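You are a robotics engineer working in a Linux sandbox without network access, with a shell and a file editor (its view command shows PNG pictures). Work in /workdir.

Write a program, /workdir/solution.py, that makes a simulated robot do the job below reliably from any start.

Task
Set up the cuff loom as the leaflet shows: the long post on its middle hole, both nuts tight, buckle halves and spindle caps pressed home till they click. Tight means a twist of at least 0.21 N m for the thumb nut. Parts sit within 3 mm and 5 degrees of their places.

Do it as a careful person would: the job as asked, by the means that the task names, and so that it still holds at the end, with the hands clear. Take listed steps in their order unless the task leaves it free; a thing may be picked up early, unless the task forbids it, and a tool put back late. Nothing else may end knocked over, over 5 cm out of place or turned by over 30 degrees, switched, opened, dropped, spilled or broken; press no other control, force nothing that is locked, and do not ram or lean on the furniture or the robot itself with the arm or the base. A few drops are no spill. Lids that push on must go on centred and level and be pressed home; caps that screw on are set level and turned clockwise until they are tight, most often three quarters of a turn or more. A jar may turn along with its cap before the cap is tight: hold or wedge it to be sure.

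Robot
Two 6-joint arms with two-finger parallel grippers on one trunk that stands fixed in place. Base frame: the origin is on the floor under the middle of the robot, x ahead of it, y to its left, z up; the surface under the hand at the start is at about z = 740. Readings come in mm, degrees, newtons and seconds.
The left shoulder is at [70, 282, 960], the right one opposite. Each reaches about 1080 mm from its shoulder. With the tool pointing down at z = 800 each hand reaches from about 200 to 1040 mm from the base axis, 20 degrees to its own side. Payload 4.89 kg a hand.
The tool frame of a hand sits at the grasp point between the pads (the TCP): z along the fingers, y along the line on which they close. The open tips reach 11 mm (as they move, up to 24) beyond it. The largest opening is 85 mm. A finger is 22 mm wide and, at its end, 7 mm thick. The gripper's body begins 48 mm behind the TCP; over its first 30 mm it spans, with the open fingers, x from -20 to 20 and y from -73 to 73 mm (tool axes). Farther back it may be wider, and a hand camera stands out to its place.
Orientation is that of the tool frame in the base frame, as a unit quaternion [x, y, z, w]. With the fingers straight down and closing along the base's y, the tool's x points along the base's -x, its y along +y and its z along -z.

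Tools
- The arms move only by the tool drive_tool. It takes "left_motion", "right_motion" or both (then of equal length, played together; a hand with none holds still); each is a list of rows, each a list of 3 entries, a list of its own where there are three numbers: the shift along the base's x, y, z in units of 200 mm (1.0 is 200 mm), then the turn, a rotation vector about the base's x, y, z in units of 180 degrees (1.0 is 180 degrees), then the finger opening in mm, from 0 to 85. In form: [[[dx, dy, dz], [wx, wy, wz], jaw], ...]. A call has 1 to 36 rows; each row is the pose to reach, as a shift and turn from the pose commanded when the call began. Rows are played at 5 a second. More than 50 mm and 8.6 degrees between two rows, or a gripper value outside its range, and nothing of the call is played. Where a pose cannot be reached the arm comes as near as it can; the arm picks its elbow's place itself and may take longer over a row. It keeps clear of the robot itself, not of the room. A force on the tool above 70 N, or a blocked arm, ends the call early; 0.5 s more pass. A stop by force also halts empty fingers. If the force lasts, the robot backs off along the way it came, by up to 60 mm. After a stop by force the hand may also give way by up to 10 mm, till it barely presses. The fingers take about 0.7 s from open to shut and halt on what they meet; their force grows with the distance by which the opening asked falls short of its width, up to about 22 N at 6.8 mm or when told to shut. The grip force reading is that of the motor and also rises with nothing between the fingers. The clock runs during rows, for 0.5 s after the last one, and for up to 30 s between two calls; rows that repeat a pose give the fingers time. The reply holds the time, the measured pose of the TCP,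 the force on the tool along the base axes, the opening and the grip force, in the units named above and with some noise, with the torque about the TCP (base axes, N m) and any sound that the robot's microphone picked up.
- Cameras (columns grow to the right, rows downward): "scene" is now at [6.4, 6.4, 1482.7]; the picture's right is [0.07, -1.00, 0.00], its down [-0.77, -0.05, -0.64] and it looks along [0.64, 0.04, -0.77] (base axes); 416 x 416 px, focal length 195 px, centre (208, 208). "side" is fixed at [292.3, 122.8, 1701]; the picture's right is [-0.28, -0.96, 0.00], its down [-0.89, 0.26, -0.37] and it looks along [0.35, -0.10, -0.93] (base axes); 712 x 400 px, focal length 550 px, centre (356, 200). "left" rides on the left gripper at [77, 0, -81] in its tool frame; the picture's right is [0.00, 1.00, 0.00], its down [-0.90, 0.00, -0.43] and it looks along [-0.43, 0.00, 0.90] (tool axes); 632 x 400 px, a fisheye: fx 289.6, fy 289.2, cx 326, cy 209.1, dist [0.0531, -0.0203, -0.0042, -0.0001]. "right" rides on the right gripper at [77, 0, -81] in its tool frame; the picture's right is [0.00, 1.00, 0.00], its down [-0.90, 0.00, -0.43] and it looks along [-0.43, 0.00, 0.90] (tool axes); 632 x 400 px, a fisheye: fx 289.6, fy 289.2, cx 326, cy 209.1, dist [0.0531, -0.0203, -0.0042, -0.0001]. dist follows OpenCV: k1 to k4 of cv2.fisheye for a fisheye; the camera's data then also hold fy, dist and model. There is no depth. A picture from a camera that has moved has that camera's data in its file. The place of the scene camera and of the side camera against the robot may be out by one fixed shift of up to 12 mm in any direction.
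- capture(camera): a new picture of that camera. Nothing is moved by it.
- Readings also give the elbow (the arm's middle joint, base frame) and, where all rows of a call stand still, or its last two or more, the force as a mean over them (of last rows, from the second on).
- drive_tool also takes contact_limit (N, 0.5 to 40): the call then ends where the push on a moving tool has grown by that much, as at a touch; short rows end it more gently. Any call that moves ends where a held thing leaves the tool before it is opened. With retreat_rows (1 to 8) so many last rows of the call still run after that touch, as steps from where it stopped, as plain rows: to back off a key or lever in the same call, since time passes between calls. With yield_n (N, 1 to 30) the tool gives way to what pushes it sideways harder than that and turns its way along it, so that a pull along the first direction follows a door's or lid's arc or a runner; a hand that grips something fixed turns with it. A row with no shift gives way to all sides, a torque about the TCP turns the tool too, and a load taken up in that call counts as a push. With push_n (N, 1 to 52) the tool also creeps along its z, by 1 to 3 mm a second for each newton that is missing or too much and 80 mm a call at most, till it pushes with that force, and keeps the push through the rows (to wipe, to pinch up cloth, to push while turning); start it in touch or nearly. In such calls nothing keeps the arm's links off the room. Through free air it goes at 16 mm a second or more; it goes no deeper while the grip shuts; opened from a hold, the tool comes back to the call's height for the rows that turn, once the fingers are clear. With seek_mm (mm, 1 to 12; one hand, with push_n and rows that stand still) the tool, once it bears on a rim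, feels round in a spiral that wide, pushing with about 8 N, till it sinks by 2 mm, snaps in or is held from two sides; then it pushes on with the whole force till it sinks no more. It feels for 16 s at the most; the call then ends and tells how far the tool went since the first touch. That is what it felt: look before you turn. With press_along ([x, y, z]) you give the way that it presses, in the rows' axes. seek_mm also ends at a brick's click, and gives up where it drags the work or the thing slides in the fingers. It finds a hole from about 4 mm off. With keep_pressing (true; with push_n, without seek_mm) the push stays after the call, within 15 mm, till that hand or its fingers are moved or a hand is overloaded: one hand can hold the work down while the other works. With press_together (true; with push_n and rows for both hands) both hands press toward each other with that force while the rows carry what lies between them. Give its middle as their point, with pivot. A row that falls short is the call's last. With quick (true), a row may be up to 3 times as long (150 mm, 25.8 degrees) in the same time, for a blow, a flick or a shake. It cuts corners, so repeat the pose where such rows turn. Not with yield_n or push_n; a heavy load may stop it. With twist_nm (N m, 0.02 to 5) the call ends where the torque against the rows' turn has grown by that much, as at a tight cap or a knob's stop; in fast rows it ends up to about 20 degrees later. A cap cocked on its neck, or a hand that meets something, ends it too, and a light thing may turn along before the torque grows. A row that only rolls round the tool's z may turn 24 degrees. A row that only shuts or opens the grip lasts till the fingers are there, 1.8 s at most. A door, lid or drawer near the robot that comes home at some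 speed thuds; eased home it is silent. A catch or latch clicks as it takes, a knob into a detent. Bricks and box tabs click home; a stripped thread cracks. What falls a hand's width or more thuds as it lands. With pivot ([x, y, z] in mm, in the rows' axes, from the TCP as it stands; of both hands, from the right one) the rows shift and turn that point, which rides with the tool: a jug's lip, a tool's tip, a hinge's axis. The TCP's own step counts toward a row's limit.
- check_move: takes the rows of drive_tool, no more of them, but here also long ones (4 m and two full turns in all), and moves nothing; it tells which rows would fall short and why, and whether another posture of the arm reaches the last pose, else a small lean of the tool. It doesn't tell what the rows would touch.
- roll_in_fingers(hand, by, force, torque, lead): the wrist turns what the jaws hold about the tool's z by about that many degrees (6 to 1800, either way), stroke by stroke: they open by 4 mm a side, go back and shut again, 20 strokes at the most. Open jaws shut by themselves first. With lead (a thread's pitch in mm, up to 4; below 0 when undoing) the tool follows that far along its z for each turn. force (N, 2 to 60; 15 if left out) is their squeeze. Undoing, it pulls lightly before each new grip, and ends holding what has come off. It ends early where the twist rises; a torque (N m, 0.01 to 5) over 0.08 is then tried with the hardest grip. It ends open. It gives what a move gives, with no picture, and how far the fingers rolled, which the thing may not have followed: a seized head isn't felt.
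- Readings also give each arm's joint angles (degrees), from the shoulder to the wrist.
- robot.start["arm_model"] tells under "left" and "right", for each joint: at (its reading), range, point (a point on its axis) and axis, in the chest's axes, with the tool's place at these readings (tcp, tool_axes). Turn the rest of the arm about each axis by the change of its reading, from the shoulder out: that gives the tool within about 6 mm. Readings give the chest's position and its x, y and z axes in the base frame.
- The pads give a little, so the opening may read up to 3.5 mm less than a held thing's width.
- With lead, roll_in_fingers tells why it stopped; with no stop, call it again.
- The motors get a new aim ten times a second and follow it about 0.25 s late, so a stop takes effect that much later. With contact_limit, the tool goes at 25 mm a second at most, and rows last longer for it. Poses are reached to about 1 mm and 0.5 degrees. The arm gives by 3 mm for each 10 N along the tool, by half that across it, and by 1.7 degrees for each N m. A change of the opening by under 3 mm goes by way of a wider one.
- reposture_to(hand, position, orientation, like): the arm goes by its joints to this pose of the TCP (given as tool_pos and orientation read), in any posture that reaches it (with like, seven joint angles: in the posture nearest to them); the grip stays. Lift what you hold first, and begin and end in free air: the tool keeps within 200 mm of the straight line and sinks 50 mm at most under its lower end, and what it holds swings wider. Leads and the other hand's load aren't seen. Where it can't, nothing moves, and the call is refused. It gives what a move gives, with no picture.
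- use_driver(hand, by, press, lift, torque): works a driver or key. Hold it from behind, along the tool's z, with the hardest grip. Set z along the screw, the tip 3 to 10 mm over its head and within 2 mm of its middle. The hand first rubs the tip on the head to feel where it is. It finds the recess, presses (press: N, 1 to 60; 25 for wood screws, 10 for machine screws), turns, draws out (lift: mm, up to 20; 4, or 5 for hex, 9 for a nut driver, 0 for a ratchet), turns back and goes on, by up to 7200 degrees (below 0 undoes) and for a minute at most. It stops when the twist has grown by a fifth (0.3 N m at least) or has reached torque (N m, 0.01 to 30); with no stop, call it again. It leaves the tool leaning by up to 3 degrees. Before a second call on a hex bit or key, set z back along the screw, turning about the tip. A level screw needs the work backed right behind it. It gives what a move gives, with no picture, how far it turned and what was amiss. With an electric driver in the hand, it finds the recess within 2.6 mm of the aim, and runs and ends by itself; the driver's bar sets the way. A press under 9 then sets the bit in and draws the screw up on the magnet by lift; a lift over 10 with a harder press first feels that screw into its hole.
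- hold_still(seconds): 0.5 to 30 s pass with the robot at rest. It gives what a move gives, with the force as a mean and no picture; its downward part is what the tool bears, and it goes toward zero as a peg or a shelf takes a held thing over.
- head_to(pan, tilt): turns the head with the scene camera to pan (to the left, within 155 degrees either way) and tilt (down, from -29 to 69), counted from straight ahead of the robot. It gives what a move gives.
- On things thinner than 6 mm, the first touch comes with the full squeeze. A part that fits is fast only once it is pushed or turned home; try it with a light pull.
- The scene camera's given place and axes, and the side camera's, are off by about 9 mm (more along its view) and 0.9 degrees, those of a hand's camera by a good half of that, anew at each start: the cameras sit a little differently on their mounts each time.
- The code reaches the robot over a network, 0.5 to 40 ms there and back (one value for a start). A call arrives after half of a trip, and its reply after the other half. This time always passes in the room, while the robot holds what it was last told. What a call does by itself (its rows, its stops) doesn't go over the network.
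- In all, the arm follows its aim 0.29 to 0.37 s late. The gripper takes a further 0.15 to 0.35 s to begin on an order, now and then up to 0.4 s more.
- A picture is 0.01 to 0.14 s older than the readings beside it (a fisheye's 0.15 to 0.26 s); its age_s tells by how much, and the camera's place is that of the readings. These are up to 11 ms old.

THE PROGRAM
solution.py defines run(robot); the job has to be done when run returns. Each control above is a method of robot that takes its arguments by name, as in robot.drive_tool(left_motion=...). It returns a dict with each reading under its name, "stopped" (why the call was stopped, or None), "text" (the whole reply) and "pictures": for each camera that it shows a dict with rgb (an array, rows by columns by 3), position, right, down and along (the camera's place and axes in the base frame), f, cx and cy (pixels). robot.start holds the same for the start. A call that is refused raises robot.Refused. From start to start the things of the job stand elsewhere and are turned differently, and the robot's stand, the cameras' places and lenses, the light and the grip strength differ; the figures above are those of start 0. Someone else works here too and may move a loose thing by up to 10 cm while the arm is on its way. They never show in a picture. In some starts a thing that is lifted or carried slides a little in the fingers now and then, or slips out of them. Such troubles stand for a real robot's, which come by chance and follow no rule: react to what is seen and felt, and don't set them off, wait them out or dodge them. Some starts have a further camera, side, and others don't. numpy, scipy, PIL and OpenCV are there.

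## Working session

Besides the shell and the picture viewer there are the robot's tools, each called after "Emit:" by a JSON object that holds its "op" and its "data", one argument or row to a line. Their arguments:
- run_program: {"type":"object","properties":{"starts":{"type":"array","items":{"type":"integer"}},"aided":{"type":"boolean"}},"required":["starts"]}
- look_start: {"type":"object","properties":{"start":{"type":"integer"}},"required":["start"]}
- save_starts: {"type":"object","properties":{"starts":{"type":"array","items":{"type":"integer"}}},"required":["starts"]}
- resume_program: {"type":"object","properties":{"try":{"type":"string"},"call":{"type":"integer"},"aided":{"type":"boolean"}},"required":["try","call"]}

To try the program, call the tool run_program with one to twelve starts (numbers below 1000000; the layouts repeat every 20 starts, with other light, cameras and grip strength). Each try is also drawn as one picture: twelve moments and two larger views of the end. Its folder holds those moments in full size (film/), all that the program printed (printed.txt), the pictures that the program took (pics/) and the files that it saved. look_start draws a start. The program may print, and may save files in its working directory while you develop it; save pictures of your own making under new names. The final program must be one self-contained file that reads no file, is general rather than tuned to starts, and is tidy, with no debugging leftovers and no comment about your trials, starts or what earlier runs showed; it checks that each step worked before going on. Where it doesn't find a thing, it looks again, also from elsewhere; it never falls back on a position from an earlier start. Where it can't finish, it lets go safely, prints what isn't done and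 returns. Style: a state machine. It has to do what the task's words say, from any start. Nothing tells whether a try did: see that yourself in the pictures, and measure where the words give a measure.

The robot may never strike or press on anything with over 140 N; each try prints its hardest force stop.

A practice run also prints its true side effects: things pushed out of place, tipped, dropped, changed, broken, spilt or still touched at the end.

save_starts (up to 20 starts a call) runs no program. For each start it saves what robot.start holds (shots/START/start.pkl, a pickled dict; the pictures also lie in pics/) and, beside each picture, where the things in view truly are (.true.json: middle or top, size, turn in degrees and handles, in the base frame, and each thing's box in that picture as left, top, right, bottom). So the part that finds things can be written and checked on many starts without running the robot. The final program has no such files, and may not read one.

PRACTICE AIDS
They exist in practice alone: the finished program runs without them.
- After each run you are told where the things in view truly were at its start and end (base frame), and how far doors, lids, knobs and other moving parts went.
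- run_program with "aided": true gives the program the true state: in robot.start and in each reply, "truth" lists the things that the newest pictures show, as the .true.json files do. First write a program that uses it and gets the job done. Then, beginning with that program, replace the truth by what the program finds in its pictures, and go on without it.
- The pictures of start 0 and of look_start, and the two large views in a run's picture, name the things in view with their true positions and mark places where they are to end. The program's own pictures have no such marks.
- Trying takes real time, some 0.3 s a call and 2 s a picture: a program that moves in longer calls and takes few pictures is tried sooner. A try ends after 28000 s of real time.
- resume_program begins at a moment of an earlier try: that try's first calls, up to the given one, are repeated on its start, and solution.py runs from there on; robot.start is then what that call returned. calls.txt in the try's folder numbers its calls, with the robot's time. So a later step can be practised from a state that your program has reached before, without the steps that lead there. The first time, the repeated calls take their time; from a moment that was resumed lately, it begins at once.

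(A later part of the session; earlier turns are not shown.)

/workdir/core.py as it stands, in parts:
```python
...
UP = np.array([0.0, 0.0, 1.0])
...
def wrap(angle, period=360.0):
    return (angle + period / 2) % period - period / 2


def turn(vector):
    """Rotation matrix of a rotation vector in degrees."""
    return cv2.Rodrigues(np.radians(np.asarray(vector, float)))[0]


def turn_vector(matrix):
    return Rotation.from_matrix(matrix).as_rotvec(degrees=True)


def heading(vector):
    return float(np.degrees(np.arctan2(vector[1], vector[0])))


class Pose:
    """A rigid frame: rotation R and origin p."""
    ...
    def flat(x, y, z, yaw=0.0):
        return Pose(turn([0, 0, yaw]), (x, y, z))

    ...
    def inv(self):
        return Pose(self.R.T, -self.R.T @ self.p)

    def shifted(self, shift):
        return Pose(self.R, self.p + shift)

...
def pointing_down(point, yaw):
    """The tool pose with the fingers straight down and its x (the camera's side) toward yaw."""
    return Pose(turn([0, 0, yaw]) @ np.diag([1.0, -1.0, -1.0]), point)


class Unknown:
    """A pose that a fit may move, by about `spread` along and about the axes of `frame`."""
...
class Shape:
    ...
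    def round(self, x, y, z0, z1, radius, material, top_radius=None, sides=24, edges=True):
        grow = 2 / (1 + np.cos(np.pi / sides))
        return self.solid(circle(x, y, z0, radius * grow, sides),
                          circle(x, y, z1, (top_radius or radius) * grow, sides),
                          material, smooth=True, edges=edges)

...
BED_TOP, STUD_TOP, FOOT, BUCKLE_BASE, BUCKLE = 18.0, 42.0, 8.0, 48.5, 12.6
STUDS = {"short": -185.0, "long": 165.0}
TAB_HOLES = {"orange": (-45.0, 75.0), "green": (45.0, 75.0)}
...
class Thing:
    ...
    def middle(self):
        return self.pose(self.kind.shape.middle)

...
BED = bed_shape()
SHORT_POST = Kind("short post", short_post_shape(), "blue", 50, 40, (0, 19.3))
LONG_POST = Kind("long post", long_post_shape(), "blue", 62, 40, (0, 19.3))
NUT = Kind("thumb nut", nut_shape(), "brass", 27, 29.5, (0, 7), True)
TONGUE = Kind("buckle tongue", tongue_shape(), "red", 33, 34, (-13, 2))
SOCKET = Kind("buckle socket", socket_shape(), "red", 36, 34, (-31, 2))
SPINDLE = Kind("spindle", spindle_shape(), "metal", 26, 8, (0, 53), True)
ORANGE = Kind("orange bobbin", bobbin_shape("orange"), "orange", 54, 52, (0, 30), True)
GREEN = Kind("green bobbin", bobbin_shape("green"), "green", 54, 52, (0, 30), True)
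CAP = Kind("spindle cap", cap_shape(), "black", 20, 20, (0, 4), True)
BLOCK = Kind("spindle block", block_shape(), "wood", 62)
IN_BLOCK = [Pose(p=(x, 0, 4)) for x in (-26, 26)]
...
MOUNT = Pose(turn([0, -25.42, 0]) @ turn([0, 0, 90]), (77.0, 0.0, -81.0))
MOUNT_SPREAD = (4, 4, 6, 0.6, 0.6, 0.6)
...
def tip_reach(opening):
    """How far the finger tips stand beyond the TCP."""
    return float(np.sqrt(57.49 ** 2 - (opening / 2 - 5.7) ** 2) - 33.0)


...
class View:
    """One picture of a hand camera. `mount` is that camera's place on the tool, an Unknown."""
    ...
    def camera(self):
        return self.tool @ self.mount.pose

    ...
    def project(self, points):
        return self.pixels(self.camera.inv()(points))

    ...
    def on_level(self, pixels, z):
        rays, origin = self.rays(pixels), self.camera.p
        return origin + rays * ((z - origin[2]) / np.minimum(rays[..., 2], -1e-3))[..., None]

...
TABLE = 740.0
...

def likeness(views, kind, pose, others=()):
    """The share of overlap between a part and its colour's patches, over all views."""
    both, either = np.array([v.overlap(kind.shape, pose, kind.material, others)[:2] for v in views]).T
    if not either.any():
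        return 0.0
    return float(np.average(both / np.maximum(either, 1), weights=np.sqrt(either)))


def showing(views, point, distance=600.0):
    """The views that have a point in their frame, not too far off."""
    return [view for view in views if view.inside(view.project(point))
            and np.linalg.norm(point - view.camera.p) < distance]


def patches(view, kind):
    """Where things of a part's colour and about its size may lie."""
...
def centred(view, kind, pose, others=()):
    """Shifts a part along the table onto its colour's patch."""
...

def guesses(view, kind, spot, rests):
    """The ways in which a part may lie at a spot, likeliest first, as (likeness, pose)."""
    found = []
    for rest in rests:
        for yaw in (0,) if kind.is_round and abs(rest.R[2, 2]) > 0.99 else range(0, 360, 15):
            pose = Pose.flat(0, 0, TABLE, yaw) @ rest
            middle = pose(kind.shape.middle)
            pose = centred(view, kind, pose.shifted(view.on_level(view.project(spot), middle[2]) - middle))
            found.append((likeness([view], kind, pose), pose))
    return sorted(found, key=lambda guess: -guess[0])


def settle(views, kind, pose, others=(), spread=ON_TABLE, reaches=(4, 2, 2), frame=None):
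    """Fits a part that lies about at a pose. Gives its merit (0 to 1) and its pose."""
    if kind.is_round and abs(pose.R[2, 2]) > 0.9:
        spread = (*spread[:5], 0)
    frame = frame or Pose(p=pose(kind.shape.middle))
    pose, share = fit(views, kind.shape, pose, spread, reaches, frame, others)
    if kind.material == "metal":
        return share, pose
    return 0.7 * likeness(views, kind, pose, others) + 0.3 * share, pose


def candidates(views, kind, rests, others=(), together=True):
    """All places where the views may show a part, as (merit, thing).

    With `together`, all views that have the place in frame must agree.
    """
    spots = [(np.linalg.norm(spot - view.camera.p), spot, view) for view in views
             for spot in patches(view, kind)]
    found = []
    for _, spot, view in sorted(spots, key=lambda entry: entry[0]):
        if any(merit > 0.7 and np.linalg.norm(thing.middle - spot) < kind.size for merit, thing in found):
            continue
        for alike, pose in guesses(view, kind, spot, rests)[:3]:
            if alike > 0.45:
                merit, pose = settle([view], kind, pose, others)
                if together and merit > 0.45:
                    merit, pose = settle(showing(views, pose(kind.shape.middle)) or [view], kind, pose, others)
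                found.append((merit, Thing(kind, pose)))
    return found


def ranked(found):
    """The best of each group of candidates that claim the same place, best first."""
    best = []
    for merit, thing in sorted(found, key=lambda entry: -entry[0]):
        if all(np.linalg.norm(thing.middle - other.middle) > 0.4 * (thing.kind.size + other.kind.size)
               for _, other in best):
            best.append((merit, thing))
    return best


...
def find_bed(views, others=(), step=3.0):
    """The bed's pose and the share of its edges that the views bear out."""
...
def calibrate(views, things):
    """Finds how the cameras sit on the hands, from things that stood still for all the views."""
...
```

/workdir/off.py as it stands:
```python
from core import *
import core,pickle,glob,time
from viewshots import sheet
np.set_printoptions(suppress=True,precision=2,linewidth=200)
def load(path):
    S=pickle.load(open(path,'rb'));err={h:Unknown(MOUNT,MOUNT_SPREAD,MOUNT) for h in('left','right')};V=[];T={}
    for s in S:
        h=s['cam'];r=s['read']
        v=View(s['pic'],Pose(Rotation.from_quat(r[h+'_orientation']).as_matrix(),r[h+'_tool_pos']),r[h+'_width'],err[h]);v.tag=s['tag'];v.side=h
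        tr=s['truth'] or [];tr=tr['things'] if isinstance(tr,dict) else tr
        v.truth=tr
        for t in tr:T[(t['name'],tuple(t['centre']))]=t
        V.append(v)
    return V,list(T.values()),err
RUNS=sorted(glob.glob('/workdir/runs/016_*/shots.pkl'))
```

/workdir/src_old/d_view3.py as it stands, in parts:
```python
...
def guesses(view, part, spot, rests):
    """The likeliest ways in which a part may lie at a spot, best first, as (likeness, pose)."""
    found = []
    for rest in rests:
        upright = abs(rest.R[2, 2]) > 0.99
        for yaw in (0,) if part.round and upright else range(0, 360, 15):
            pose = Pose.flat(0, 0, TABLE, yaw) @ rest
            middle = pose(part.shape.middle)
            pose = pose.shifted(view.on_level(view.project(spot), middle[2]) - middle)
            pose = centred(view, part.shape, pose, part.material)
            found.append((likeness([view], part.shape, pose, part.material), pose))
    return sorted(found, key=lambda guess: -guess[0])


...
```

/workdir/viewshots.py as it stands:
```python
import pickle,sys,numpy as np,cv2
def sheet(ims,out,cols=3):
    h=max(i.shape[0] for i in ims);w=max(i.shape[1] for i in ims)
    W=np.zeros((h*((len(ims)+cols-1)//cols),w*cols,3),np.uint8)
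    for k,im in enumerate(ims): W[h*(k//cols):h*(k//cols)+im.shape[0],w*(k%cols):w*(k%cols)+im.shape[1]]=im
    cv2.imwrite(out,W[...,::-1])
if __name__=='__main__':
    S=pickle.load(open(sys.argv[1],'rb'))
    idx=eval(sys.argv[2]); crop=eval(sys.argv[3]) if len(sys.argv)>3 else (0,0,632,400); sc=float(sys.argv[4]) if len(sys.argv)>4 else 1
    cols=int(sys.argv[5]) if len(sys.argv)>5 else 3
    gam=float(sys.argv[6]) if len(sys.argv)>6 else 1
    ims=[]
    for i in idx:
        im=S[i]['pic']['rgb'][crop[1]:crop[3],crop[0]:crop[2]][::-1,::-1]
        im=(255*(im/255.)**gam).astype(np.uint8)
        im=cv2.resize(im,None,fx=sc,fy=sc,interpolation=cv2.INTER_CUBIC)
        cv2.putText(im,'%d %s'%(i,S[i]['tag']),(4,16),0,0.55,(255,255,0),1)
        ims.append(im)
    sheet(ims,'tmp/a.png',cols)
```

```bash
cd /workdir && python3 - <<'E'
s=open('src/d_view3.py').read()
i=s.index('def candidates');j=s.index('def ranked')
s=s[:i]+'''def candidates(views, kinds, others=(), rests=lambda kind, spot: [Pose()], calibrated=True):
    """All places where the views may show parts of one colour, best first, as (merit, thing).

    Once the cameras are calibrated, all views that have the place in frame must agree on its pose.
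    """
    spots = [(np.linalg.norm(spot - view.camera.p), spot, view) for view in views
             for spot in patches(view, kinds[0])]
    found = []
    for _, spot, view in sorted(spots, key=lambda entry: entry[0]):
        if any(merit > 0.75 and np.linalg.norm(thing.middle - spot) < thing.kind.size
               for merit, thing in found):
            continue
        for kind in kinds:
            for alike, pose in guesses(view, kind, spot, rests(kind, spot), others)[:3]:
                if alike < 0.45:
                    break
                merit, pose = settle([view], kind, pose, others)
                seeing = showing(views, pose(kind.shape.middle)) or [view]
                if not calibrated:
                    merit = (merit + np.mean([likeness([v], kind, centred(v, kind, pose)) or 0.5
                                              for v in seeing])) / 2
                elif merit > 0.45 and len(seeing) > 1:
                    merit, pose = settle(seeing, kind, pose, others)
                found.append((merit, Thing(kind, pose)))
    return ranked(found)


'''+s[j:]
s=s.replace('def guesses(view, kind, spot, rests):','def guesses(view, kind, spot, rests, others=()):')
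s=s.replace('''    found = []
    for rest in rests:''','''    found, others = [], near(others, spot, 150)
    for rest in rests:''')
s=s.replace('''            pose = centred(view, kind, pose.shifted(view.on_level(view.project(spot), middle[2]) - middle))
            found.append((likeness([view], kind, pose), pose))''','''            pose = pose.shifted(view.on_level(view.project(spot), middle[2]) - middle)
            pose = centred(view, kind, pose, others)
            found.append((likeness([view], kind, pose, others), pose))''')
s=s.replace('def likeness(','''def near(bodies, point, distance):
    return [(shape, pose) for shape, pose in bodies
            if np.linalg.norm(pose(shape.middle) - point) < distance + shape.radius]


def likeness(''',1)
s=s.replace('''    frame = frame or Pose(p=pose(kind.shape.middle))
''','''    frame, others = frame or Pose(p=pose(kind.shape.middle)), near(others, pose.p, 150)
''')
open('src/d_view3.py','w').write(s)
E
cat > src/e_arm.py <<'E'
# ----------------------------------------------------------------------------- arms

WRIST_RANGE, REACH = 163.0, 905.0


class Fault(Exception):
    """Something didn't go as it should; the message says what."""


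def clearance(tool, opening, points):
    """How near the points come to the hand as it goes in along its z."""
    local, tip, half = tool.inv()(points), tip_reach(opening), opening / 2
    x, y, z = local[:, 0], np.abs(local[:, 1]), local[:, 2]
    boxes = ((-11, 11, half, half + 14.5, tip + 3), (-20, 20, 0, min(half + 36, 73), tip - 35),
             (-20, 20, 0, min(half + 50, 73), tip - 55), (-45, 45, 0, 45, -78), (40, 105, 0, 35, -62))
    gaps = [np.linalg.norm(np.maximum(0, [np.maximum(x0 - x, x - x1), np.maximum(y0 - y, y - y1), z - front]),
                           axis=0) for x0, x1, y0, y1, front in boxes]
    return float(np.min(gaps, initial=100.0))


class Arm:
    """One arm with its camera: its last readings, the pose it was last told (aim), ways to move."""

    def __init__(self, robot, side):
        self.robot, self.side = robot, side
        self.sign = 1.0 if side == "left" else -1.0
        self.shoulder = np.array([70.0, 282.0 * self.sign, 960.0])
        self.mount = Unknown(MOUNT, MOUNT_SPREAD, MOUNT)
        self.read(robot.start)
        self.jaw, self.held_width = min(self.width, 85.0), None

    def read(self, reply):
        def reading(name):
            return reply[f"{self.side}_{name}"]
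        self.text, self.stopped = reply["text"], reply.get("stopped")
        self.pose = Pose(Rotation.from_quat(reading("orientation")).as_matrix(), reading("tool_pos"))
        self.force = np.array(reply.get(f"{self.side}_mean force", reading("force")), float)
        self.aim, self.width = self.pose, reading("width")

    def view(self, reply=None):
        reply = reply or self.robot.capture(camera=self.side)
        return View(reply["pictures"][self.side], self.pose, self.width, self.mount)

    def drive(self, steps, **options):
        """Plays (pose, opening) steps in as many calls as they need. Tells if one was stopped."""
        for first in range(0, len(steps), 36):
            part, force = steps[first:first + 36], self.force
            rows = [[((pose.p - self.aim.p) / 200).tolist(),
                     (turn_vector(pose.R @ self.aim.R.T) / 180).tolist(), float(jaw)]
                    for pose, jaw in part]
            self.read(self.robot.drive_tool(**{f"{self.side}_motion": rows}, **options))
            self.jaw = part[-1][1]
            if self.held_width and self.width < self.held_width - 5:
                raise Fault("the part slipped out of the fingers")
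            if "out of reach" in self.text:
                raise Fault(f"the {self.side} hand can't reach that far")
            if self.stopped:
                if not options:
                    raise Fault(f"the {self.side} hand was stopped: {self.stopped}")
                return True
        return False

    def wrist(self, pose):
        """About how far the last joint stands from its middle at this pose."""
        return wrap(heading(pose.R[:, 1]) - 90 - heading(pose.p - self.shoulder))

    def strain(self, pose, swing=0.0):
        """How awkward a pose is for this arm; infinite if it can't be taken."""
        stretch = np.hypot(pose.p[0] - 60, pose.p[1] - 420 * self.sign) / REACH
        wrist = (abs(self.wrist(pose)) + swing) / WRIST_RANGE
        if max(stretch, wrist) > 1:
            return np.inf
        return 3 * stretch ** 6 + wrist ** 4 + max(0.0, -self.sign * pose.p[1] - 100) / 100

    def line(self, start, end, jaw, step=45.0, twist=8.0):
        """Steps along a straight line, turning the way that keeps the wrist within its range."""
        shift = end.p - start.p
        spin = (self.wrist(end) - self.wrist(start)
                + wrap(heading(end.p - self.shoulder) - heading(start.p - self.shoulder)))
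        lean = turn_vector(start.R.T @ turn(-spin * UP) @ end.R)
        angle = abs(spin) + np.linalg.norm(lean)
        count = int(max(1, np.ceil(np.linalg.norm(shift) / step), np.ceil(angle / twist)))
        return [(Pose(turn(spin * t * UP) @ start.R @ turn(lean * t), start.p + shift * t), jaw)
                for t in np.arange(1, count + 1) / count]

    def move(self, *targets, jaw=None, step=45.0, twist=8.0, rest=1, **options):
        """Goes through poses, each with the step given or as (pose, its own step)."""
        jaw, steps, at = self.jaw if jaw is None else jaw, [], self.aim
        for target in targets:
            pose, length = target if isinstance(target, tuple) else (target, step)
            steps += self.line(at, pose, jaw, length, twist)
            at = pose
        return self.drive(steps + steps[-1:] * rest, **options)

    def travel(self, goal, jaw=None):
        """Goes to a pose at the higher of both ends' levels, crossing and turning near the robot."""
        def corner(pose, x):
            point = np.array([x, pose.p[1], level])
            swing = heading(point - self.shoulder) - heading(pose.p - self.shoulder)
            return Pose(turn(swing * UP) @ pose.R, point)
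        level, start = max(self.aim.p[2], goal.p[2]), self.aim
        x = min(start.p[0], goal.p[0])
        poses = [corner(start, start.p[0]), corner(start, x), corner(goal, x), corner(goal, goal.p[0]), goal]
        self.move(*poses, jaw=jaw, rest=2)

    def rise(self, height):
        self.move(self.aim.shifted(max(0.0, height - self.aim.p[2]) * UP), step=25)

    def grip(self, jaw):
        self.held_width = None
        self.drive([(self.aim, jaw)])

    def unload(self):
        """Backs away from what the tool presses on."""
        if np.linalg.norm(self.force) > 2.5:
            self.move(self.aim.shifted(self.force * (0.15, 0.15, 0.27)), step=2)

    def park(self):
        goal = pointing_down((430, 540 * self.sign, 1000), 180)
        if np.linalg.norm(self.aim.p - goal.p) > 20:
            self.travel(goal)
E
cat > src/f_bench.py <<'E'
# ----------------------------------------------------------------------------- the table

CLEAR = 840.0
GROUPS = ((SHORT_POST, LONG_POST), (ORANGE,), (GREEN,), (TONGUE, SOCKET), (NUT, NUT), (CAP, CAP))


class Bench:
    """What is known of the things on the table, and ways to look at them."""

    def __init__(self, arms):
        self.arms, self.bed, self.block = arms, None, None
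        self.loose, self.mounted = [], []

    def bodies(self, without=None):
        things = [thing for thing in (*self.loose, *self.mounted, self.block) if thing]
        return [thing.body for thing in things if thing is not without]

    def obstacles(self, without=None):
        return np.vstack([pose(shape.points) for shape, pose in [(BED, self.bed), *self.bodies(without)]])

    def move_bed(self, pose):
        for thing in self.mounted:
            thing.pose = pose @ self.bed.inv() @ thing.pose
        self.bed = pose

    def use(self, arm):
        """Makes room for an arm."""
        for other in self.arms:
            if other is not arm:
                other.park()

    def overview(self, x=600.0):
        """Pictures of the whole table from high up."""
        views = []
        for arm in self.arms:
            self.use(arm)
            for y in (150, 440):
                arm.travel(pointing_down((x, y * arm.sign, 1030), 90 * arm.sign), jaw=85)
                views.append(arm.view())
        return views

    def circle(self, arm, thing):
        """Close pictures of a thing from three sides."""
        self.use(arm)
        views = []
        for yaw, z, back in ((180, 930, 60), (105, 860, 15), (255, 860, 15)):
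            pose = pointing_down((*thing.middle[:2], z), yaw)
            arm.travel(pose.shifted(-back * pose.R[:, 0]))
            views.append(arm.view())
        return views

    def pick_out(self, views, groups, least, calibrated=True):
        """The best candidates for the parts of each group."""
        things = []
        for group in groups:
            wanted, others = list(group), self.bodies() + [thing.body for thing in things]
            kinds = list(dict.fromkeys(group))
            for merit, thing in candidates(views, kinds, others, calibrated=calibrated):
                if merit > least and thing.kind in wanted:
                    wanted.remove(thing.kind)
                    things.append(thing)
        return things

    def survey(self, views):
        """Calibrates both cameras, and finds the bed and the parts."""
        self.loose, self.block = [], None
        views = views + self.overview()
        anchors, close = self.pick_out(views, GROUPS[:4], 0.62, calibrated=False), []
        if not anchors:
            raise Fault("none of the parts is in sight")
        for arm in self.arms[::-1]:
            anchor = min(anchors, key=lambda thing: np.hypot(*(thing.middle[:2] - (520, 200 * arm.sign)))
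                         - 3 * thing.kind.height)
            close += self.circle(arm, anchor)
        views = views + close
        calibrate(views, anchors)
        things = self.pick_out(views, GROUPS, 0.66)
        seen = calibrate(views, things)
        if not all(view in seen for view in close):
            raise Fault("the close pictures don't show the parts that the overview did")
        self.loose = things
        self.bed, share = find_bed(views, self.bodies())
        if share < 0.6:
            raise Fault("the bed isn't in sight")
        self.find_spindles(views)

    def find_spindles(self, views):
        """The block is the wooden thing in which two spindles stand."""
        best = 0.0
        for merit, block in candidates(views, [BLOCK], self.bodies()):
            seeing = showing(views, block.middle) or views
            fits = [settle(seeing, SPINDLE, block.pose @ place, self.bodies(), (1, 1, 0, 0, 0, 0), (3, 2))
                    for place in IN_BLOCK]
            merit += np.mean([share for share, _ in fits])
            if merit > max(best, 1.0):
                best, self.block, spindles = merit, block, [Thing(SPINDLE, pose) for _, pose in fits]
        if best:
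            self.loose += spindles

    def check_bed(self, views, others=()):
        """Measures the bed again where it was. Tells whether it's still there."""
        pose, share = fit(views, BED, self.bed, (1.5, 1.5, 0, 0, 0, 0.4), (5, 3, 2),
                          others=[*self.bodies(), *others])
        if share > 0.5:
            self.move_bed(pose)
        return share > 0.5
E
cat > src/g_jobs.py <<'E'
# ----------------------------------------------------------------------------- the leaflet

class Job:
    """One part to mount, at `place` on the part of the job `base`, or on the bed.

    It goes there along `way` (its own axes), may first touch `entry` before, and is pushed with
    `force` at the most.
    """

    def __init__(self, name, kind, place, entry, force, base=None, way=(0, 0, -1), snaps=False):
        self.name, self.kind, self.place, self.base = name, kind, place, base
        self.entry, self.force, self.way, self.snaps = entry, force, np.array(way, float), snaps
        self.thing, self.faults = None, 0


def leaflet():
    """The jobs in the leaflet's order."""
    posts = [Job("short post", SHORT_POST, Pose.flat(STUDS["short"] + 44, 0, BED_TOP), 24, 4),
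             Job("long post", LONG_POST, Pose.flat(STUDS["long"] - 64.3, 0, BED_TOP, 180), 24, 4)]
    nuts = [Job(f"nut of the {name} post", NUT, Pose.flat(x, 0, STUD_TOP - 9), 9, 4)
            for name, x in STUDS.items()]
    buckles = [Job(kind.name, kind, Pose.flat(x, 0, BUCKLE_BASE, 180), 25, 18, post, (1, 0, 0), True)
               for kind, x, post in ((TONGUE, 22.7, posts[0]), (SOCKET, 10.3, posts[1]))]
    spindles = [Job(f"spindle of the {name} bobbin", SPINDLE, Pose.flat(x, y, 4), 14, 4)
                for name, (x, y) in TAB_HOLES.items()]
    bobbins = [Job(kind.name, kind, Pose.flat(0, 0, 18), 57, 4, spindle)
               for kind, spindle in zip((ORANGE, GREEN), spindles)]
    caps = [Job(f"cap of the {name} bobbin", CAP, Pose.flat(0, 0, 65), 10, 12, spindle, snaps=True)
            for name, spindle in zip(TAB_HOLES, spindles)]
    return posts + nuts + buckles + spindles + bobbins + caps


PROBES = [np.zeros(2)] + [radius * np.array([np.cos(a), np.sin(a)]) for radius, count in ((1.2, 6), (2.4, 9))
                          for a in np.arange(count) * 2.4]
SWING, TIGHT = 45.0, 0.32
E
cat > src/h_work.py <<'E'
# ----------------------------------------------------------------------------- the state machine

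class Worker:
    """Each state is a method that returns the next one. A Fault leads to `recover`."""

    def __init__(self, robot):
        self.robot, self.arms = robot, [Arm(robot, "left"), Arm(robot, "right")]
        self.bench, self.jobs = Bench(self.arms), leaflet()
        self.first_views = [arm.view(robot.start) for arm in self.arms]
        self.job = self.part = self.in_hand = None
        self.arm, self.probe, self.faults = self.arms[0], 0, 0

    def run(self):
        state = self.survey
        while state:
            try:
                state = state()
            except (Fault, self.robot.Refused) as fault:
                print(f"{self.job.name if self.job else 'survey'}: {fault}")
                state = self.recover

    # What goes where, and how the hand takes it there.

    def home(self, job):
        """Where a job's part is to go."""
        return (job.base.thing.pose if job.base else self.bench.bed) @ job.place

    def cost(self, arm, tool, opening, points, swing=0.0):
        """How bad a tool pose is: for the arm, for things nearby, and for the camera far out."""
        gap = min(clearance(tool @ Pose(turn(angle * UP)), opening, points) for angle in {-swing, 0, swing})
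        outward = (1 + tool.R[0, 0]) * np.interp(tool.p[0], (550, 750), (0.2, 2))
        return arm.strain(tool, swing) + 30 * np.exp(-gap / 3) + outward

    def placings(self, arm, in_hand):
        """Tool poses that bring a part held so to its place, as (cost, pose)."""
        kind, home = self.job.kind, self.home(self.job)
        points = self.bench.obstacles(self.part)
        points = points[np.linalg.norm(points - home.p, axis=1) < 200]
        tools = [home @ Pose.flat(0, 0, 0, yaw) @ in_hand.inv()
                 for yaw in (range(0, 360, 10) if kind.is_round else (0,))]
        swing = SWING if kind is NUT else 0.0
        return [(self.cost(arm, tool, kind.opening, points, swing), tool) for tool in tools]

    def plan(self, part, arms):
        """The best way to take a part, as (cost, arm, grasp)."""
        kind, plans = part.kind, []
        points = self.bench.obstacles(part)
        points = points[np.linalg.norm(points - part.middle, axis=1) < 200]
        for arm in arms:
            placing = None
            for yaw in range(0, 360, 10) if kind.is_round else (180, 0):
                grasp = kind.grasp(yaw)
                if placing is None or not kind.is_round:
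                    placing = min(cost for cost, _ in self.placings(arm, grasp.inv()))
                blind = 3.0 * (kind.material == "blue" and yaw == 0)
                plans.append((self.cost(arm, part.pose @ grasp, kind.opening, points) + placing + blind,
                              arm, grasp))
        return min(plans, key=lambda plan: plan[0])

    def hover(self, tool, top):
        """The pose above a tool pose from which a thing with this top is seen well."""
        return pointing_down((*tool.p[:2], max(CLEAR + 25, top + 85)), tool.yaw)

    def carrying(self, tool):
        """The pose above a tool pose at which the held part clears everything."""
        lowest = (tool @ self.in_hand)(self.part.kind.shape.corners)[:, 2].min()
        return tool.shifted((CLEAR - lowest) * UP)

    # The states.

    def survey(self):
        views, self.first_views = self.first_views, []
        self.bench.survey(views)
        return self.choose

    def choose(self):
        self.job = next((job for job in self.jobs if not job.thing), None)
        self.part, self.probe = None, 0
        if not self.job:
            return self.finish
        parts = [thing for thing in self.bench.loose if thing.kind is self.job.kind]
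        if not parts:
            return self.search
        self.part = min(parts, key=lambda part: self.plan(part, self.arms)[0])
        return self.locate

    def locate(self):
        """Looks at the part from close above."""
        part, kind = self.part, self.part.kind
        cost, self.arm, grasp = self.plan(part, self.arms)
        if np.isinf(cost):
            raise Fault("neither hand reaches both the part and its place")
        self.bench.use(self.arm)
        self.arm.travel(self.hover(part.pose @ grasp, part.pose.p[2] + kind.height), jaw=kind.opening + 12)
        view, others = self.arm.view(), self.bench.bodies(part)
        pose = part.pose if kind is SPINDLE else centred(view, kind, part.pose, others)
        merit, pose = settle([view], kind, pose, others)
        if merit < (0.4 if kind is SPINDLE else 0.68):
            print(f"{self.job.name}: the part isn't where it was")
            return self.search
        part.pose = pose
        return self.pick

    def search(self):
        """Looks for a missing part, first round its last place, then all over the table."""
        bench, kind, last = self.bench, self.job.kind, self.part
        self.job.faults += 1
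        if self.job.faults > 8:
            return self.finish
        if last in bench.loose:
            bench.loose.remove(last)
        views = []
        if last:
            for yaw in (150, 210):
                self.arm.travel(pointing_down((min(last.middle[0], 760) + 20, last.middle[1], 950), yaw), jaw=85)
                views.append(self.arm.view())
        else:
            views = bench.overview()
        bench.loose += bench.pick_out(views, [(kind,)], 0.66)
        return self.choose

    def pick(self):
        arm, part, kind = self.arm, self.part, self.part.kind
        tool = part.pose @ self.plan(part, [arm])[2]
        arm.move(Pose(tool.R, (*tool.p[:2], arm.aim.p[2])), jaw=kind.opening)
        if arm.move(tool, step=3.5, contact_limit=4):
            raise Fault("the fingers met something on their way to the part")
        arm.grip(0)
        if not kind.width - 4.5 < arm.width < kind.width + 2:
            raise Fault(f"the fingers closed to {arm.width:.0f} mm, not on the part")
        arm.held_width = arm.width
        seen = arm.pose.inv() @ part.pose
        grasp = kind.grasp(round(seen.yaw / 180) * 180 if not kind.is_round else seen.yaw).inv()
        self.in_hand = Pose(grasp.R, (seen.p[0], 0, seen.p[2]))
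        self.bench.loose.remove(part)
        arm.rise(self.carrying(arm.aim).p[2])
        return self.aim

    def aim(self):
        """Carries the part beside its place, and measures both it and the place."""
        arm, job, bench = self.arm, self.job, self.bench
        tool = min(self.placings(arm, self.in_hand), key=lambda placing: placing[0])[1]
        back = 60 if job.kind.material == "blue" else 45 if job.kind.is_round else 0
        arm.travel(self.carrying(tool.shifted(-back * tool.R[:, 0])))
        view = arm.view()
        merit, pose = settle([view], job.kind, arm.pose @ self.in_hand, (), (2, 0.3, 0.7, 0.3, 2, 0.3),
                             frame=arm.pose @ Pose(p=(0, 0, 12)))
        self.in_hand, self.part.pose = arm.pose.inv() @ pose, pose
        if not bench.check_bed([view], [self.part.body]):
            raise Fault("the bed isn't where it was")
        if job.base:
            self.measure(view, job.base.thing, [self.part.body])
        return self.insert

    def measure(self, view, thing, others=()):
        """Measures a mounted part within the play that it has. Gives the merit."""
        if thing.kind is SPINDLE:
            spread, frame = (0.2, 0.2, 0, 1.5, 1.5, 0), Pose(p=thing.pose([0, 0, 7]))
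        else:
            spread, frame = (1, 1, 0, 0, 0, 1), None
        merit, thing.pose = settle([view], thing.kind, thing.pose, [*self.bench.bodies(thing), *others],
                                   spread, frame=frame)
        return merit

    def insert(self):
        """Brings the part home by feel."""
        arm, job = self.arm, self.job
        home = self.home(job)
        tool = min(self.placings(arm, self.in_hand), key=lambda placing: abs(wrap(placing[1].yaw - arm.aim.yaw)))[1]
        way = home.R @ job.way
        across = home.R[:, 1], np.cross(way, home.R[:, 1])
        mouth = tool.shifted(PROBES[self.probe] @ across - job.entry * way)
        ready = mouth.shifted(-9 * way)
        arm.move(Pose(ready.R, (*ready.p[:2], arm.aim.p[2])))
        if not arm.move(ready, step=5, contact_limit=4):
            for gap in (6.5, 4.5, 2.5):
                arm.move(mouth.shifted(-gap * way), step=1.5)
            arm.move((mouth.shifted(3 * way), 1), (tool.shifted(-3 * way), 2.5), (tool.shifted(4 * way), 1.2),
                     contact_limit=job.force)
            if job.kind in (NUT, SPINDLE) and (tool.p - arm.pose.p) @ way > 4:
                arm.drive([(arm.aim, 0)], push_n=9, seek_mm=4)
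        short, snapped = (tool.p - arm.pose.p) @ way, "snap" in arm.text
        if abs(short) < (3 if snapped or job.kind is NUT else 2) and snapped == job.snaps:
            return self.fasten if job.kind is NUT else self.release
        print(f"{job.name}: stopped {short:.1f} mm short of its place")
        arm.move(arm.aim.shifted(-max(job.entry + 6 - short, 3) * way), step=5)
        arm.rise(self.carrying(arm.aim).p[2])
        self.probe += 1
        if self.probe == len(PROBES):
            raise Fault("it doesn't go on")
        return self.aim

    def fasten(self):
        """Runs the nut down stroke by stroke, then twists it tight."""
        arm, arm.held_width = self.arm, None
        yaw, stud, z = arm.aim.yaw, arm.aim.p[:2], arm.aim.p[2]
        lowest = TABLE + BED_TOP + FOOT + NUT.grasp(0).p[2]
        arm.move(pointing_down(arm.aim.p, yaw - SWING), twist=23)
        arm.grip(38)
        for _ in range(16):
            first, last = (pointing_down((*stud, z), yaw + side * SWING) for side in (1, -1))
            arm.move(first, jaw=38, twist=23, rest=0)
            stroke = [(first, 26), *arm.line(first, last, 26, twist=23), (last, 26), (last, 38)]
            back = [*arm.line(last, first, 38, twist=23), (first, 38)]
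            z = max(z - 0.94, lowest)
            if arm.drive(stroke + back + stroke + back + stroke, twist_nm=0.12):
                arm.grip(38)
                arm.move(pointing_down((*stud, z), yaw + SWING), twist=23)
                arm.read(self.robot.roll_in_fingers(hand=arm.side, by=80, lead=1.25, torque=TIGHT))
                arm.jaw = arm.width
                if "torque asked" in (arm.stopped or ""):
                    arm.grip(NUT.opening)
                    arm.move(pointing_down((*stud, z), yaw), twist=23)
                    return self.release
        raise Fault("the nut doesn't get tight")

    def release(self):
        arm, job, part = self.arm, self.job, self.part
        arm.unload()
        arm.grip(job.kind.opening)
        part.pose, self.in_hand = self.home(job), None
        if job.kind is NUT:
            part.pose = part.pose.shifted((BED_TOP + FOOT - job.place.p[2]) * UP)
        top = part.pose.p[2] + job.kind.height
        arm.move((arm.aim.shifted(30 * UP), 10), self.hover(arm.aim, top), rest=2)
        return self.check

    def check(self):
        """Looks whether the part has stayed in its place."""
        part, view = self.part, self.arm.view()
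        before = part.pose
        merit = self.measure(view, part)
        if merit < (0.4 if part.kind is SPINDLE else 0.55) or np.linalg.norm(part.pose.p - before.p) > 2.5:
            print(f"{self.job.name}: it isn't in its place")
            return self.search
        self.job.thing = part
        self.bench.mounted.append(part)
        print(f"{self.job.name}: done")
        return self.choose

    def recover(self):
        """Gets the hand free after a fault."""
        arm = self.arm
        self.faults += 1
        if self.faults > 6:
            return None
        if not self.job:
            return self.survey
        arm.read(self.robot.hold_still(seconds=0.5))
        if self.in_hand and arm.held_width and arm.width > arm.held_width - 5:
            return None
        if self.in_hand:
            self.part.pose, self.in_hand = arm.pose @ self.in_hand, None
        arm.grip(self.job.kind.opening)
        arm.rise(CLEAR + 25)
        return self.search

    def finish(self):
        for arm in self.arms:
            arm.park()
        for job in self.jobs:
            if not job.thing:
                print(f"not done: {job.name}")


def run(robot):
    Worker(robot).run()
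E
cat > dev_tail.py <<'E'


# ---- development harness (not part of the final program)
import pickle as _pk, time as _tm, traceback as _tb
np.set_printoptions(suppress=True, precision=2, linewidth=220)
_LOG = open('log.txt', 'w'); _REC = []; _NOW = {'t': 0, 'truth': None, 'n': 0, 'pic': 0}
_NAME = {'red buckle tongue': 'buckle tongue', 'red buckle socket': 'buckle socket', 'bobbin spindle': 'spindle'}
_STD = ('time_s', 'left_', 'right_', 'chest', 'head pan', 'left joints', 'right joints')
def _log(*a):
    _LOG.write(' '.join(str(x) for x in a) + '\n'); _LOG.flush()
_print = print
def print(*a):
    _print('t%.0f' % _NOW['t'], *a); _log('PRINT', *a)
class _Proxy:
    def __init__(s, r):
        s._r = r; s.start = r.start; s.Refused = r.Refused
        _REC.append(('start', {}, {k: v for k, v in r.start.items()}))
    def __getattr__(s, name):
        f = getattr(s._r, name)
        def call(**kw):
            o = f(**kw); _NOW['n'] += 1
            _REC.append((name, kw, {k: v for k, v in o.items() if k != 'pictures' or name == 'capture'}))
            if o.get('truth') is not None and name == 'capture':
                t = o['truth']; _NOW['truth'] = t['things'] if isinstance(t, dict) else t
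            if name == 'capture':
                _NOW['pic'] += 1; _log('   #%d capture pic %d' % (_NOW['n'], _NOW['pic'])); return o
            _NOW['t'] = o.get('time_s', _NOW['t'])
            h = kw.get('hand') or ('left' if 'left_motion' in kw else 'right' if 'right_motion' in kw else _W[0].arm.side)
            if h + '_tool_pos' in o:
                P = Pose(Rotation.from_quat(o[h + '_orientation']).as_matrix(), o[h + '_tool_pos'])
                _log('   #%d %s%s t%.0f' % (_NOW['n'], h[0], '' if name == 'drive_tool' else ' ' + name, _NOW['t']), P.p, 'yaw %.1f tilt %.1f' % (P.yaw, 180 - P.tilt), 'F', np.round(o[h + '_force'], 1), 'Tz', o[h + '_ft_torque'][2], 'w', o[h + '_width'], 'j6', o[h + '_joint angles'][-1],
                     {k: v for k, v in kw.items() if 'motion' not in k} or '', *['| ' + l[:150] for l in o['text'].split('\n') if not l.startswith(_STD)])
            return o
        return call
_W = []
def _pose(P): return '%s yaw %.1f tilt %.1f' % (P.p, P.yaw, P.tilt)
def _truth(kind, mid):
    c = [t for t in _NOW['truth'] or [] if _NAME.get(t['name'], t['name']) == kind.name]
    if not c: return ''
    t = min(c, key=lambda t: np.linalg.norm(mid - t['centre']))
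    return 'truth-est %s tilt %s' % (t['centre'] - mid, t['tilt'])
def _wrap_state(name):
    f = getattr(Worker, name)
    def g(self, *a):
        _log('STATE', name, self.job.name if self.job else '', 't%.0f' % _NOW['t']); r = f(self, *a)
        if name in ('pick', 'aim') and self.in_hand: _log('     in_hand', self.in_hand.p, 'lean', turn_vector(np.diag([1., -1, -1]) @ self.in_hand.R)[:2] if 0 else self.in_hand.R[:2, 2] * 57.3)
        if name == 'survey':
            _log('     mounts', [a.mount.values for a in self.arms], 'bed', _pose(self.bench.bed))
            for t in self.bench.loose: _log('     ', t.kind.name, _pose(t.pose))
        return r
    g.__name__ = name; setattr(Worker, name, g)
for _n in 'survey choose locate search pick aim insert fasten release check recover finish inspect stand_up put_down'.split():
    if hasattr(Worker, _n): _wrap_state(_n)
_settle, _fit = settle, fit
import sys as _sys
def settle(views, kind, pose, *a, **k):
    m, p = _settle(views, kind, pose, *a, **k); who = _sys._getframe(1).f_code.co_name
    if who not in ('candidates', 'calibrate', '<listcomp>', '<genexpr>'):
        _log('     settle', who, kind.name, 'merit %.2f' % m, _pose(p), 'moved', p(kind.shape.middle) - pose(kind.shape.middle), _truth(kind, p(kind.shape.middle)))
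    return m, p
def fit(views, shape, pose, *a, **k):
    p, s = _fit(views, shape, pose, *a, **k)
    if shape is BED: _log('     bed share %.2f' % s, _pose(p), 'moved', p.p - pose.p)
    return p, s
_cands = candidates
def candidates(views, kinds, *a, **k):
    r = _cands(views, kinds, *a, **k)
    _log('     candidates', *['%s %.2f %s t%.0f;' % (t.kind.name, m, np.round(t.middle), t.pose.tilt) for m, t in r[:4]]); return r
_run = run
def run(robot):
    t0 = _tm.time(); p = _Proxy(robot)
    try:
        _W.append(Worker(p)); _W[0].run()
    except Exception:
        _print(_tb.format_exc()); _log(_tb.format_exc())
    _print('real %.0f s, sim %.0f s, calls %d, pics %d' % (_tm.time() - t0, _NOW['t'], _NOW['n'], _NOW['pic']))
    _pk.dump(_REC, open('rec.pkl', 'wb'))
E
cat > build.py <<'E'
import glob,sys
def text():
    fs=sorted(glob.glob('/workdir/src/*.py'))
    return '\n\n\n'.join(open(f).read().strip('\n') for f in fs)+'\n'
if __name__=='__main__':
    open('/workdir/core.py','w').write(text())
    if 's' in sys.argv[1:]: open('/workdir/solution.py','w').write(text())
    if 'd' in sys.argv[1:]: open('/workdir/solution.py','w').write(text()+open('/workdir/dev_tail.py').read())
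E
python3 build.py d && python3 -c "import core"
cat > t4.py <<'E'
from off import *
import sys
NAME={'red buckle tongue':'buckle tongue','red buckle socket':'buckle socket','bobbin spindle':'spindle'}
def terr(th,T):
    c=[t['centre'] for t in T if NAME.get(t['name'],t['name'])==th.kind.name]
    return min(np.linalg.norm(th.middle[:2]-np.array(x[:2])) for x in c)
_s=core.settle
def settle(v,k,*a,**kw):
    r=_s(v,k,*a,**kw)
    if k is SPINDLE: print('   sp %.2f'%r[0],r[1].p)
    return r
core.settle=settle
for p in RUNS[int(sys.argv[1])::2]:
    V,T,err=load(p);S=V[:6];C=[v for v in V if v.tag=='cal'];print(p);t0=time.time()
    b=Bench([])
    anchors=b.pick_out(S,GROUPS[:4],0.62,False)
    print(' anchors',[(t.kind.name,round(terr(t,T))) for t in anchors],'%.1fs'%(time.time()-t0));t0=time.time()
    calibrate(S+C,anchors)
    things=b.pick_out(S+C,GROUPS,0.66);print(' things',[round(terr(t,T)) for t in things],'%.1fs'%(time.time()-t0));t0=time.time()
    used=calibrate(S+C,things);print(' cal',[sum(u is v for u in used) for v in S+C],[e.values for e in err.values()],'%.1fs'%(time.time()-t0));t0=time.time()
    b.loose=things;b.bed,sh=find_bed(S+C,b.bodies());print(' bed',sh,'%.1fs'%(time.time()-t0));t0=time.time()
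    b.find_spindles(S+C);print(' spindles',[round(terr(t,T)) for t in b.loose[-2:]],'%.1fs'%(time.time()-t0))
E
(OMP_NUM_THREADS=1 python3 t4.py 0 > tmp/o0 2>&1 & OMP_NUM_THREADS=1 python3 t4.py 1 > tmp/o1 2>&1; wait); cat tmp/o0 tmp/o1 | cut -c1-200
```

```text
/workdir/runs/016_start21/shots.pkl
 anchors [('long post', 12), ('short post', 7), ('orange bobbin', 8), ('green bobbin', 6), ('buckle socket', 9), ('buckle tongue', 7)] 3.8s
 things [0, 0, 0, 0, 1, 1, 0, 0, 0, 0] 25.9s
 cal [3, 6, 2, 3, 4, 6, 2, 6, 3, 6, 5, 3] [array([ 6.09,  0.33,  4.59, -0.7 , -0.07,  0.04]), array([-3.24, -0.95,  2.  ,  0.27, -0.32, -0.17])] 4.2s
 bed 0.7864219587461426 9.0s
   sp 0.72 [ 550.96 -615.41  744.  ]
   sp 0.55 [ 507.11 -588.19  744.  ]
   sp 0.82 [698.01  73.9  744.  ]
   sp 0.85 [697.97 125.79 744.  ]
   sp 0.36 [ 652.37 -520.52  744.  ]
   sp 0.44 [ 653.25 -469.47  744.  ]
   sp 0.47 [ 536.02 -309.58  744.  ]
   sp 0.21 [ 501.26 -271.88  744.  ]
   sp 0.31 [1010.09 -339.63  744.  ]
   sp 0.36 [1031.95 -293.1   744.  ]
 spindles [0, 0] 15.5s
/workdir/runs/016_start23/shots.pkl
 anchors [('long post', 6), ('short post', 4), ('orange bobbin', 9), ('green bobbin', 7), ('buckle tongue', 7), ('buckle socket', 11)] 4.3s
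 things [1, 1, 0, 0, 0, 0, 1, 1, 0, 0] 30.3s
 cal [4, 5, 3, 5, 4, 4, 5, 5, 4, 4, 6, 4] [array([-0.97,  6.54, -6.13, -0.45, -0.04,  0.38]), array([-4.73,  3.51,  0.76,  0.16,  0.08, -0.69])] 4.0s
 bed 0.7887075430083811 9.7s
   sp 0.86 [697.98  23.94 744.  ]
   sp 0.85 [698.04  75.93 744.  ]
   sp 0.34 [ 651.89 -571.62  744.  ]
   sp 0.36 [ 652.65 -519.62  744.  ]
   sp 0.34 [ 627.78 -500.82  744.  ]
   sp 0.35 [ 639.64 -451.17  744.  ]
   sp 0.24 [1011.67 -434.27  744.  ]
   sp 0.30 [1030.4  -386.99  744.  ]
 spindles [0, 0] 4.5s
/workdir/runs/016_start29/shots.pkl
 anchors [('long post', 10), ('short post', 5), ('orange bobbin', 5), ('green bobbin', 2), ('buckle tongue', 3), ('buckle socket', 9)] 3.1s
 things [1, 0, 0, 0, 0, 1, 0, 1, 0, 0] 16.4s
 cal [3, 6, 2, 5, 2, 5, 3, 6, 4, 5, 5, 3] [array([ 5.4 , -1.69, -3.96,  0.21,  0.4 , -0.07]), array([ 2.44, -5.8 ,  3.24, -0.46,  0.17, -0.55])] 2.8s
 bed 0.801721781907625 6.0s
   sp 0.85 [798.    24.01 744.  ]
   sp 0.88 [798.    76.08 744.  ]
   sp 0.43 [ 753.88 -571.13  744.  ]
   sp 0.35 [ 753.97 -520.81  744.  ]
   sp 0.32 [ 752.67 -502.81  744.  ]
   sp 0.35 [ 752.57 -451.51  744.  ]
   sp 0.00 [335.82 559.16 744.  ]
   sp 0.00 [372.59 595.93 744.  ]
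   sp 0.54 [ 634.17 -363.93  744.  ]
   sp 0.34 [ 585.12 -353.64  744.  ]
 spindles [0, 0] 4.0s
/workdir/runs/016_start22/shots.pkl
 anchors [('short post', 9), ('long post', 5), ('orange bobbin', 7), ('green bobbin', 9), ('buckle socket', 6), ('buckle tongue', 10)] 4.2s
 things [0, 1, 0, 0, 0, 0, 1, 0, 1, 1] 24.0s
 cal [4, 3, 3, 6, 3, 7, 4, 6, 5, 3, 7, 4] [array([-2.93, -7.2 , -7.07, -0.57,  0.09, -0.12]), array([ 4.16, -1.58, -6.84,  0.28,  0.3 ,  0.46])] 4.8s
 bed 0.7842354333037563 9.9s
   sp 0.88 [ 797.9 -126.1  744. ]
   sp 0.85 [797.95 -74.04 744.  ]
   sp 0.03 [317.12 409.55 744.  ]
   sp 0.19 [367.45 421.71 744.  ]
   sp 0.17 [ 639.13 -554.47  744.  ]
   sp 0.39 [ 629.23 -504.73  744.  ]
 spindles [0, 0] 18.7s
/workdir/runs/016_start26/shots.pkl
 anchors [('long post', 4), ('short post', 7), ('orange bobbin', 6), ('green bobbin', 11), ('buckle socket', 3), ('buckle tongue', 3)] 5.4s
 things [1, 0, 0, 0, 1, 1, 0, 1, 1, 1] 20.3s
 cal [6, 3, 3, 5, 3, 5, 4, 7, 5, 4, 7, 2] [array([ 0.58,  2.34, -9.62, -0.13,  0.34,  0.04]), array([-2.67,  5.48, -8.16, -0.16, -0.08, -0.03])] 4.9s
 bed 0.76699484294421 9.9s
   sp 0.85 [748.1  -25.87 744.  ]
   sp 0.84 [748.12  26.23 744.  ]
   sp 0.31 [ 703.47 -622.26  744.  ]
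   sp 0.31 [ 702.74 -570.66  744.  ]
   sp 0.00 [492.63 604.55 744.  ]
   sp 0.00 [492.68 656.55 744.  ]
   sp 0.24 [ 701.45 -554.12  744.  ]
   sp 0.27 [ 686.26 -505.19  744.  ]
   sp 0.05 [ 526.01 -402.94  744.  ]
   sp 0.36 [ 578.04 -405.43  744.  ]
 spindles [0, 0] 9.1s
/workdir/runs/016_start37/shots.pkl
 anchors [('long post', 5), ('short post', 5), ('orange bobbin', 5), ('green bobbin', 6), ('buckle socket', 5), ('buckle tongue', 5)] 3.0s
 things [0, 0, 0, 1, 0, 0, 1, 1, 0, 0] 20.3s
 cal [5, 4, 4, 4, 3, 6, 4, 4, 5, 4, 5, 4] [array([-1.08, -2.65, -6.16,  0.06, -0.03,  0.66]), array([-3.84,  1.98,  6.61, -0.24,  0.5 , -0.01])] 2.9s
 bed 0.8144543714103383 6.0s
   sp 0.87 [797.77 -26.28 744.  ]
   sp 0.88 [797.78  25.89 744.  ]
   sp 0.40 [ 754.95 -621.56  744.  ]
   sp 0.39 [ 753.49 -570.02  744.  ]
   sp 0.31 [ 643.52 -435.72  744.  ]
   sp 0.48 [ 620.32 -389.45  744.  ]
 spindles [0, 0] 3.4s
```

```bash
cd /workdir && python3 - <<'E'
s=open('src/f_bench.py').read()
s=s.replace('''"""The block is the wooden thing in which two spindles stand."""''','''"""The block is the wooden thing near the bed in which two spindles stand."""''')
s=s.replace('''            merit += np.mean([share for share, _ in fits])
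            if merit > max(best, 1.0):''','''            merit += np.mean([share for share, _ in fits]) - np.linalg.norm(block.middle - self.bed.p) / 1000
            if merit > max(best, 0.9):''')
open('src/f_bench.py','w').write(s)
E
python3 build.py d
```

```text
(no output)
```

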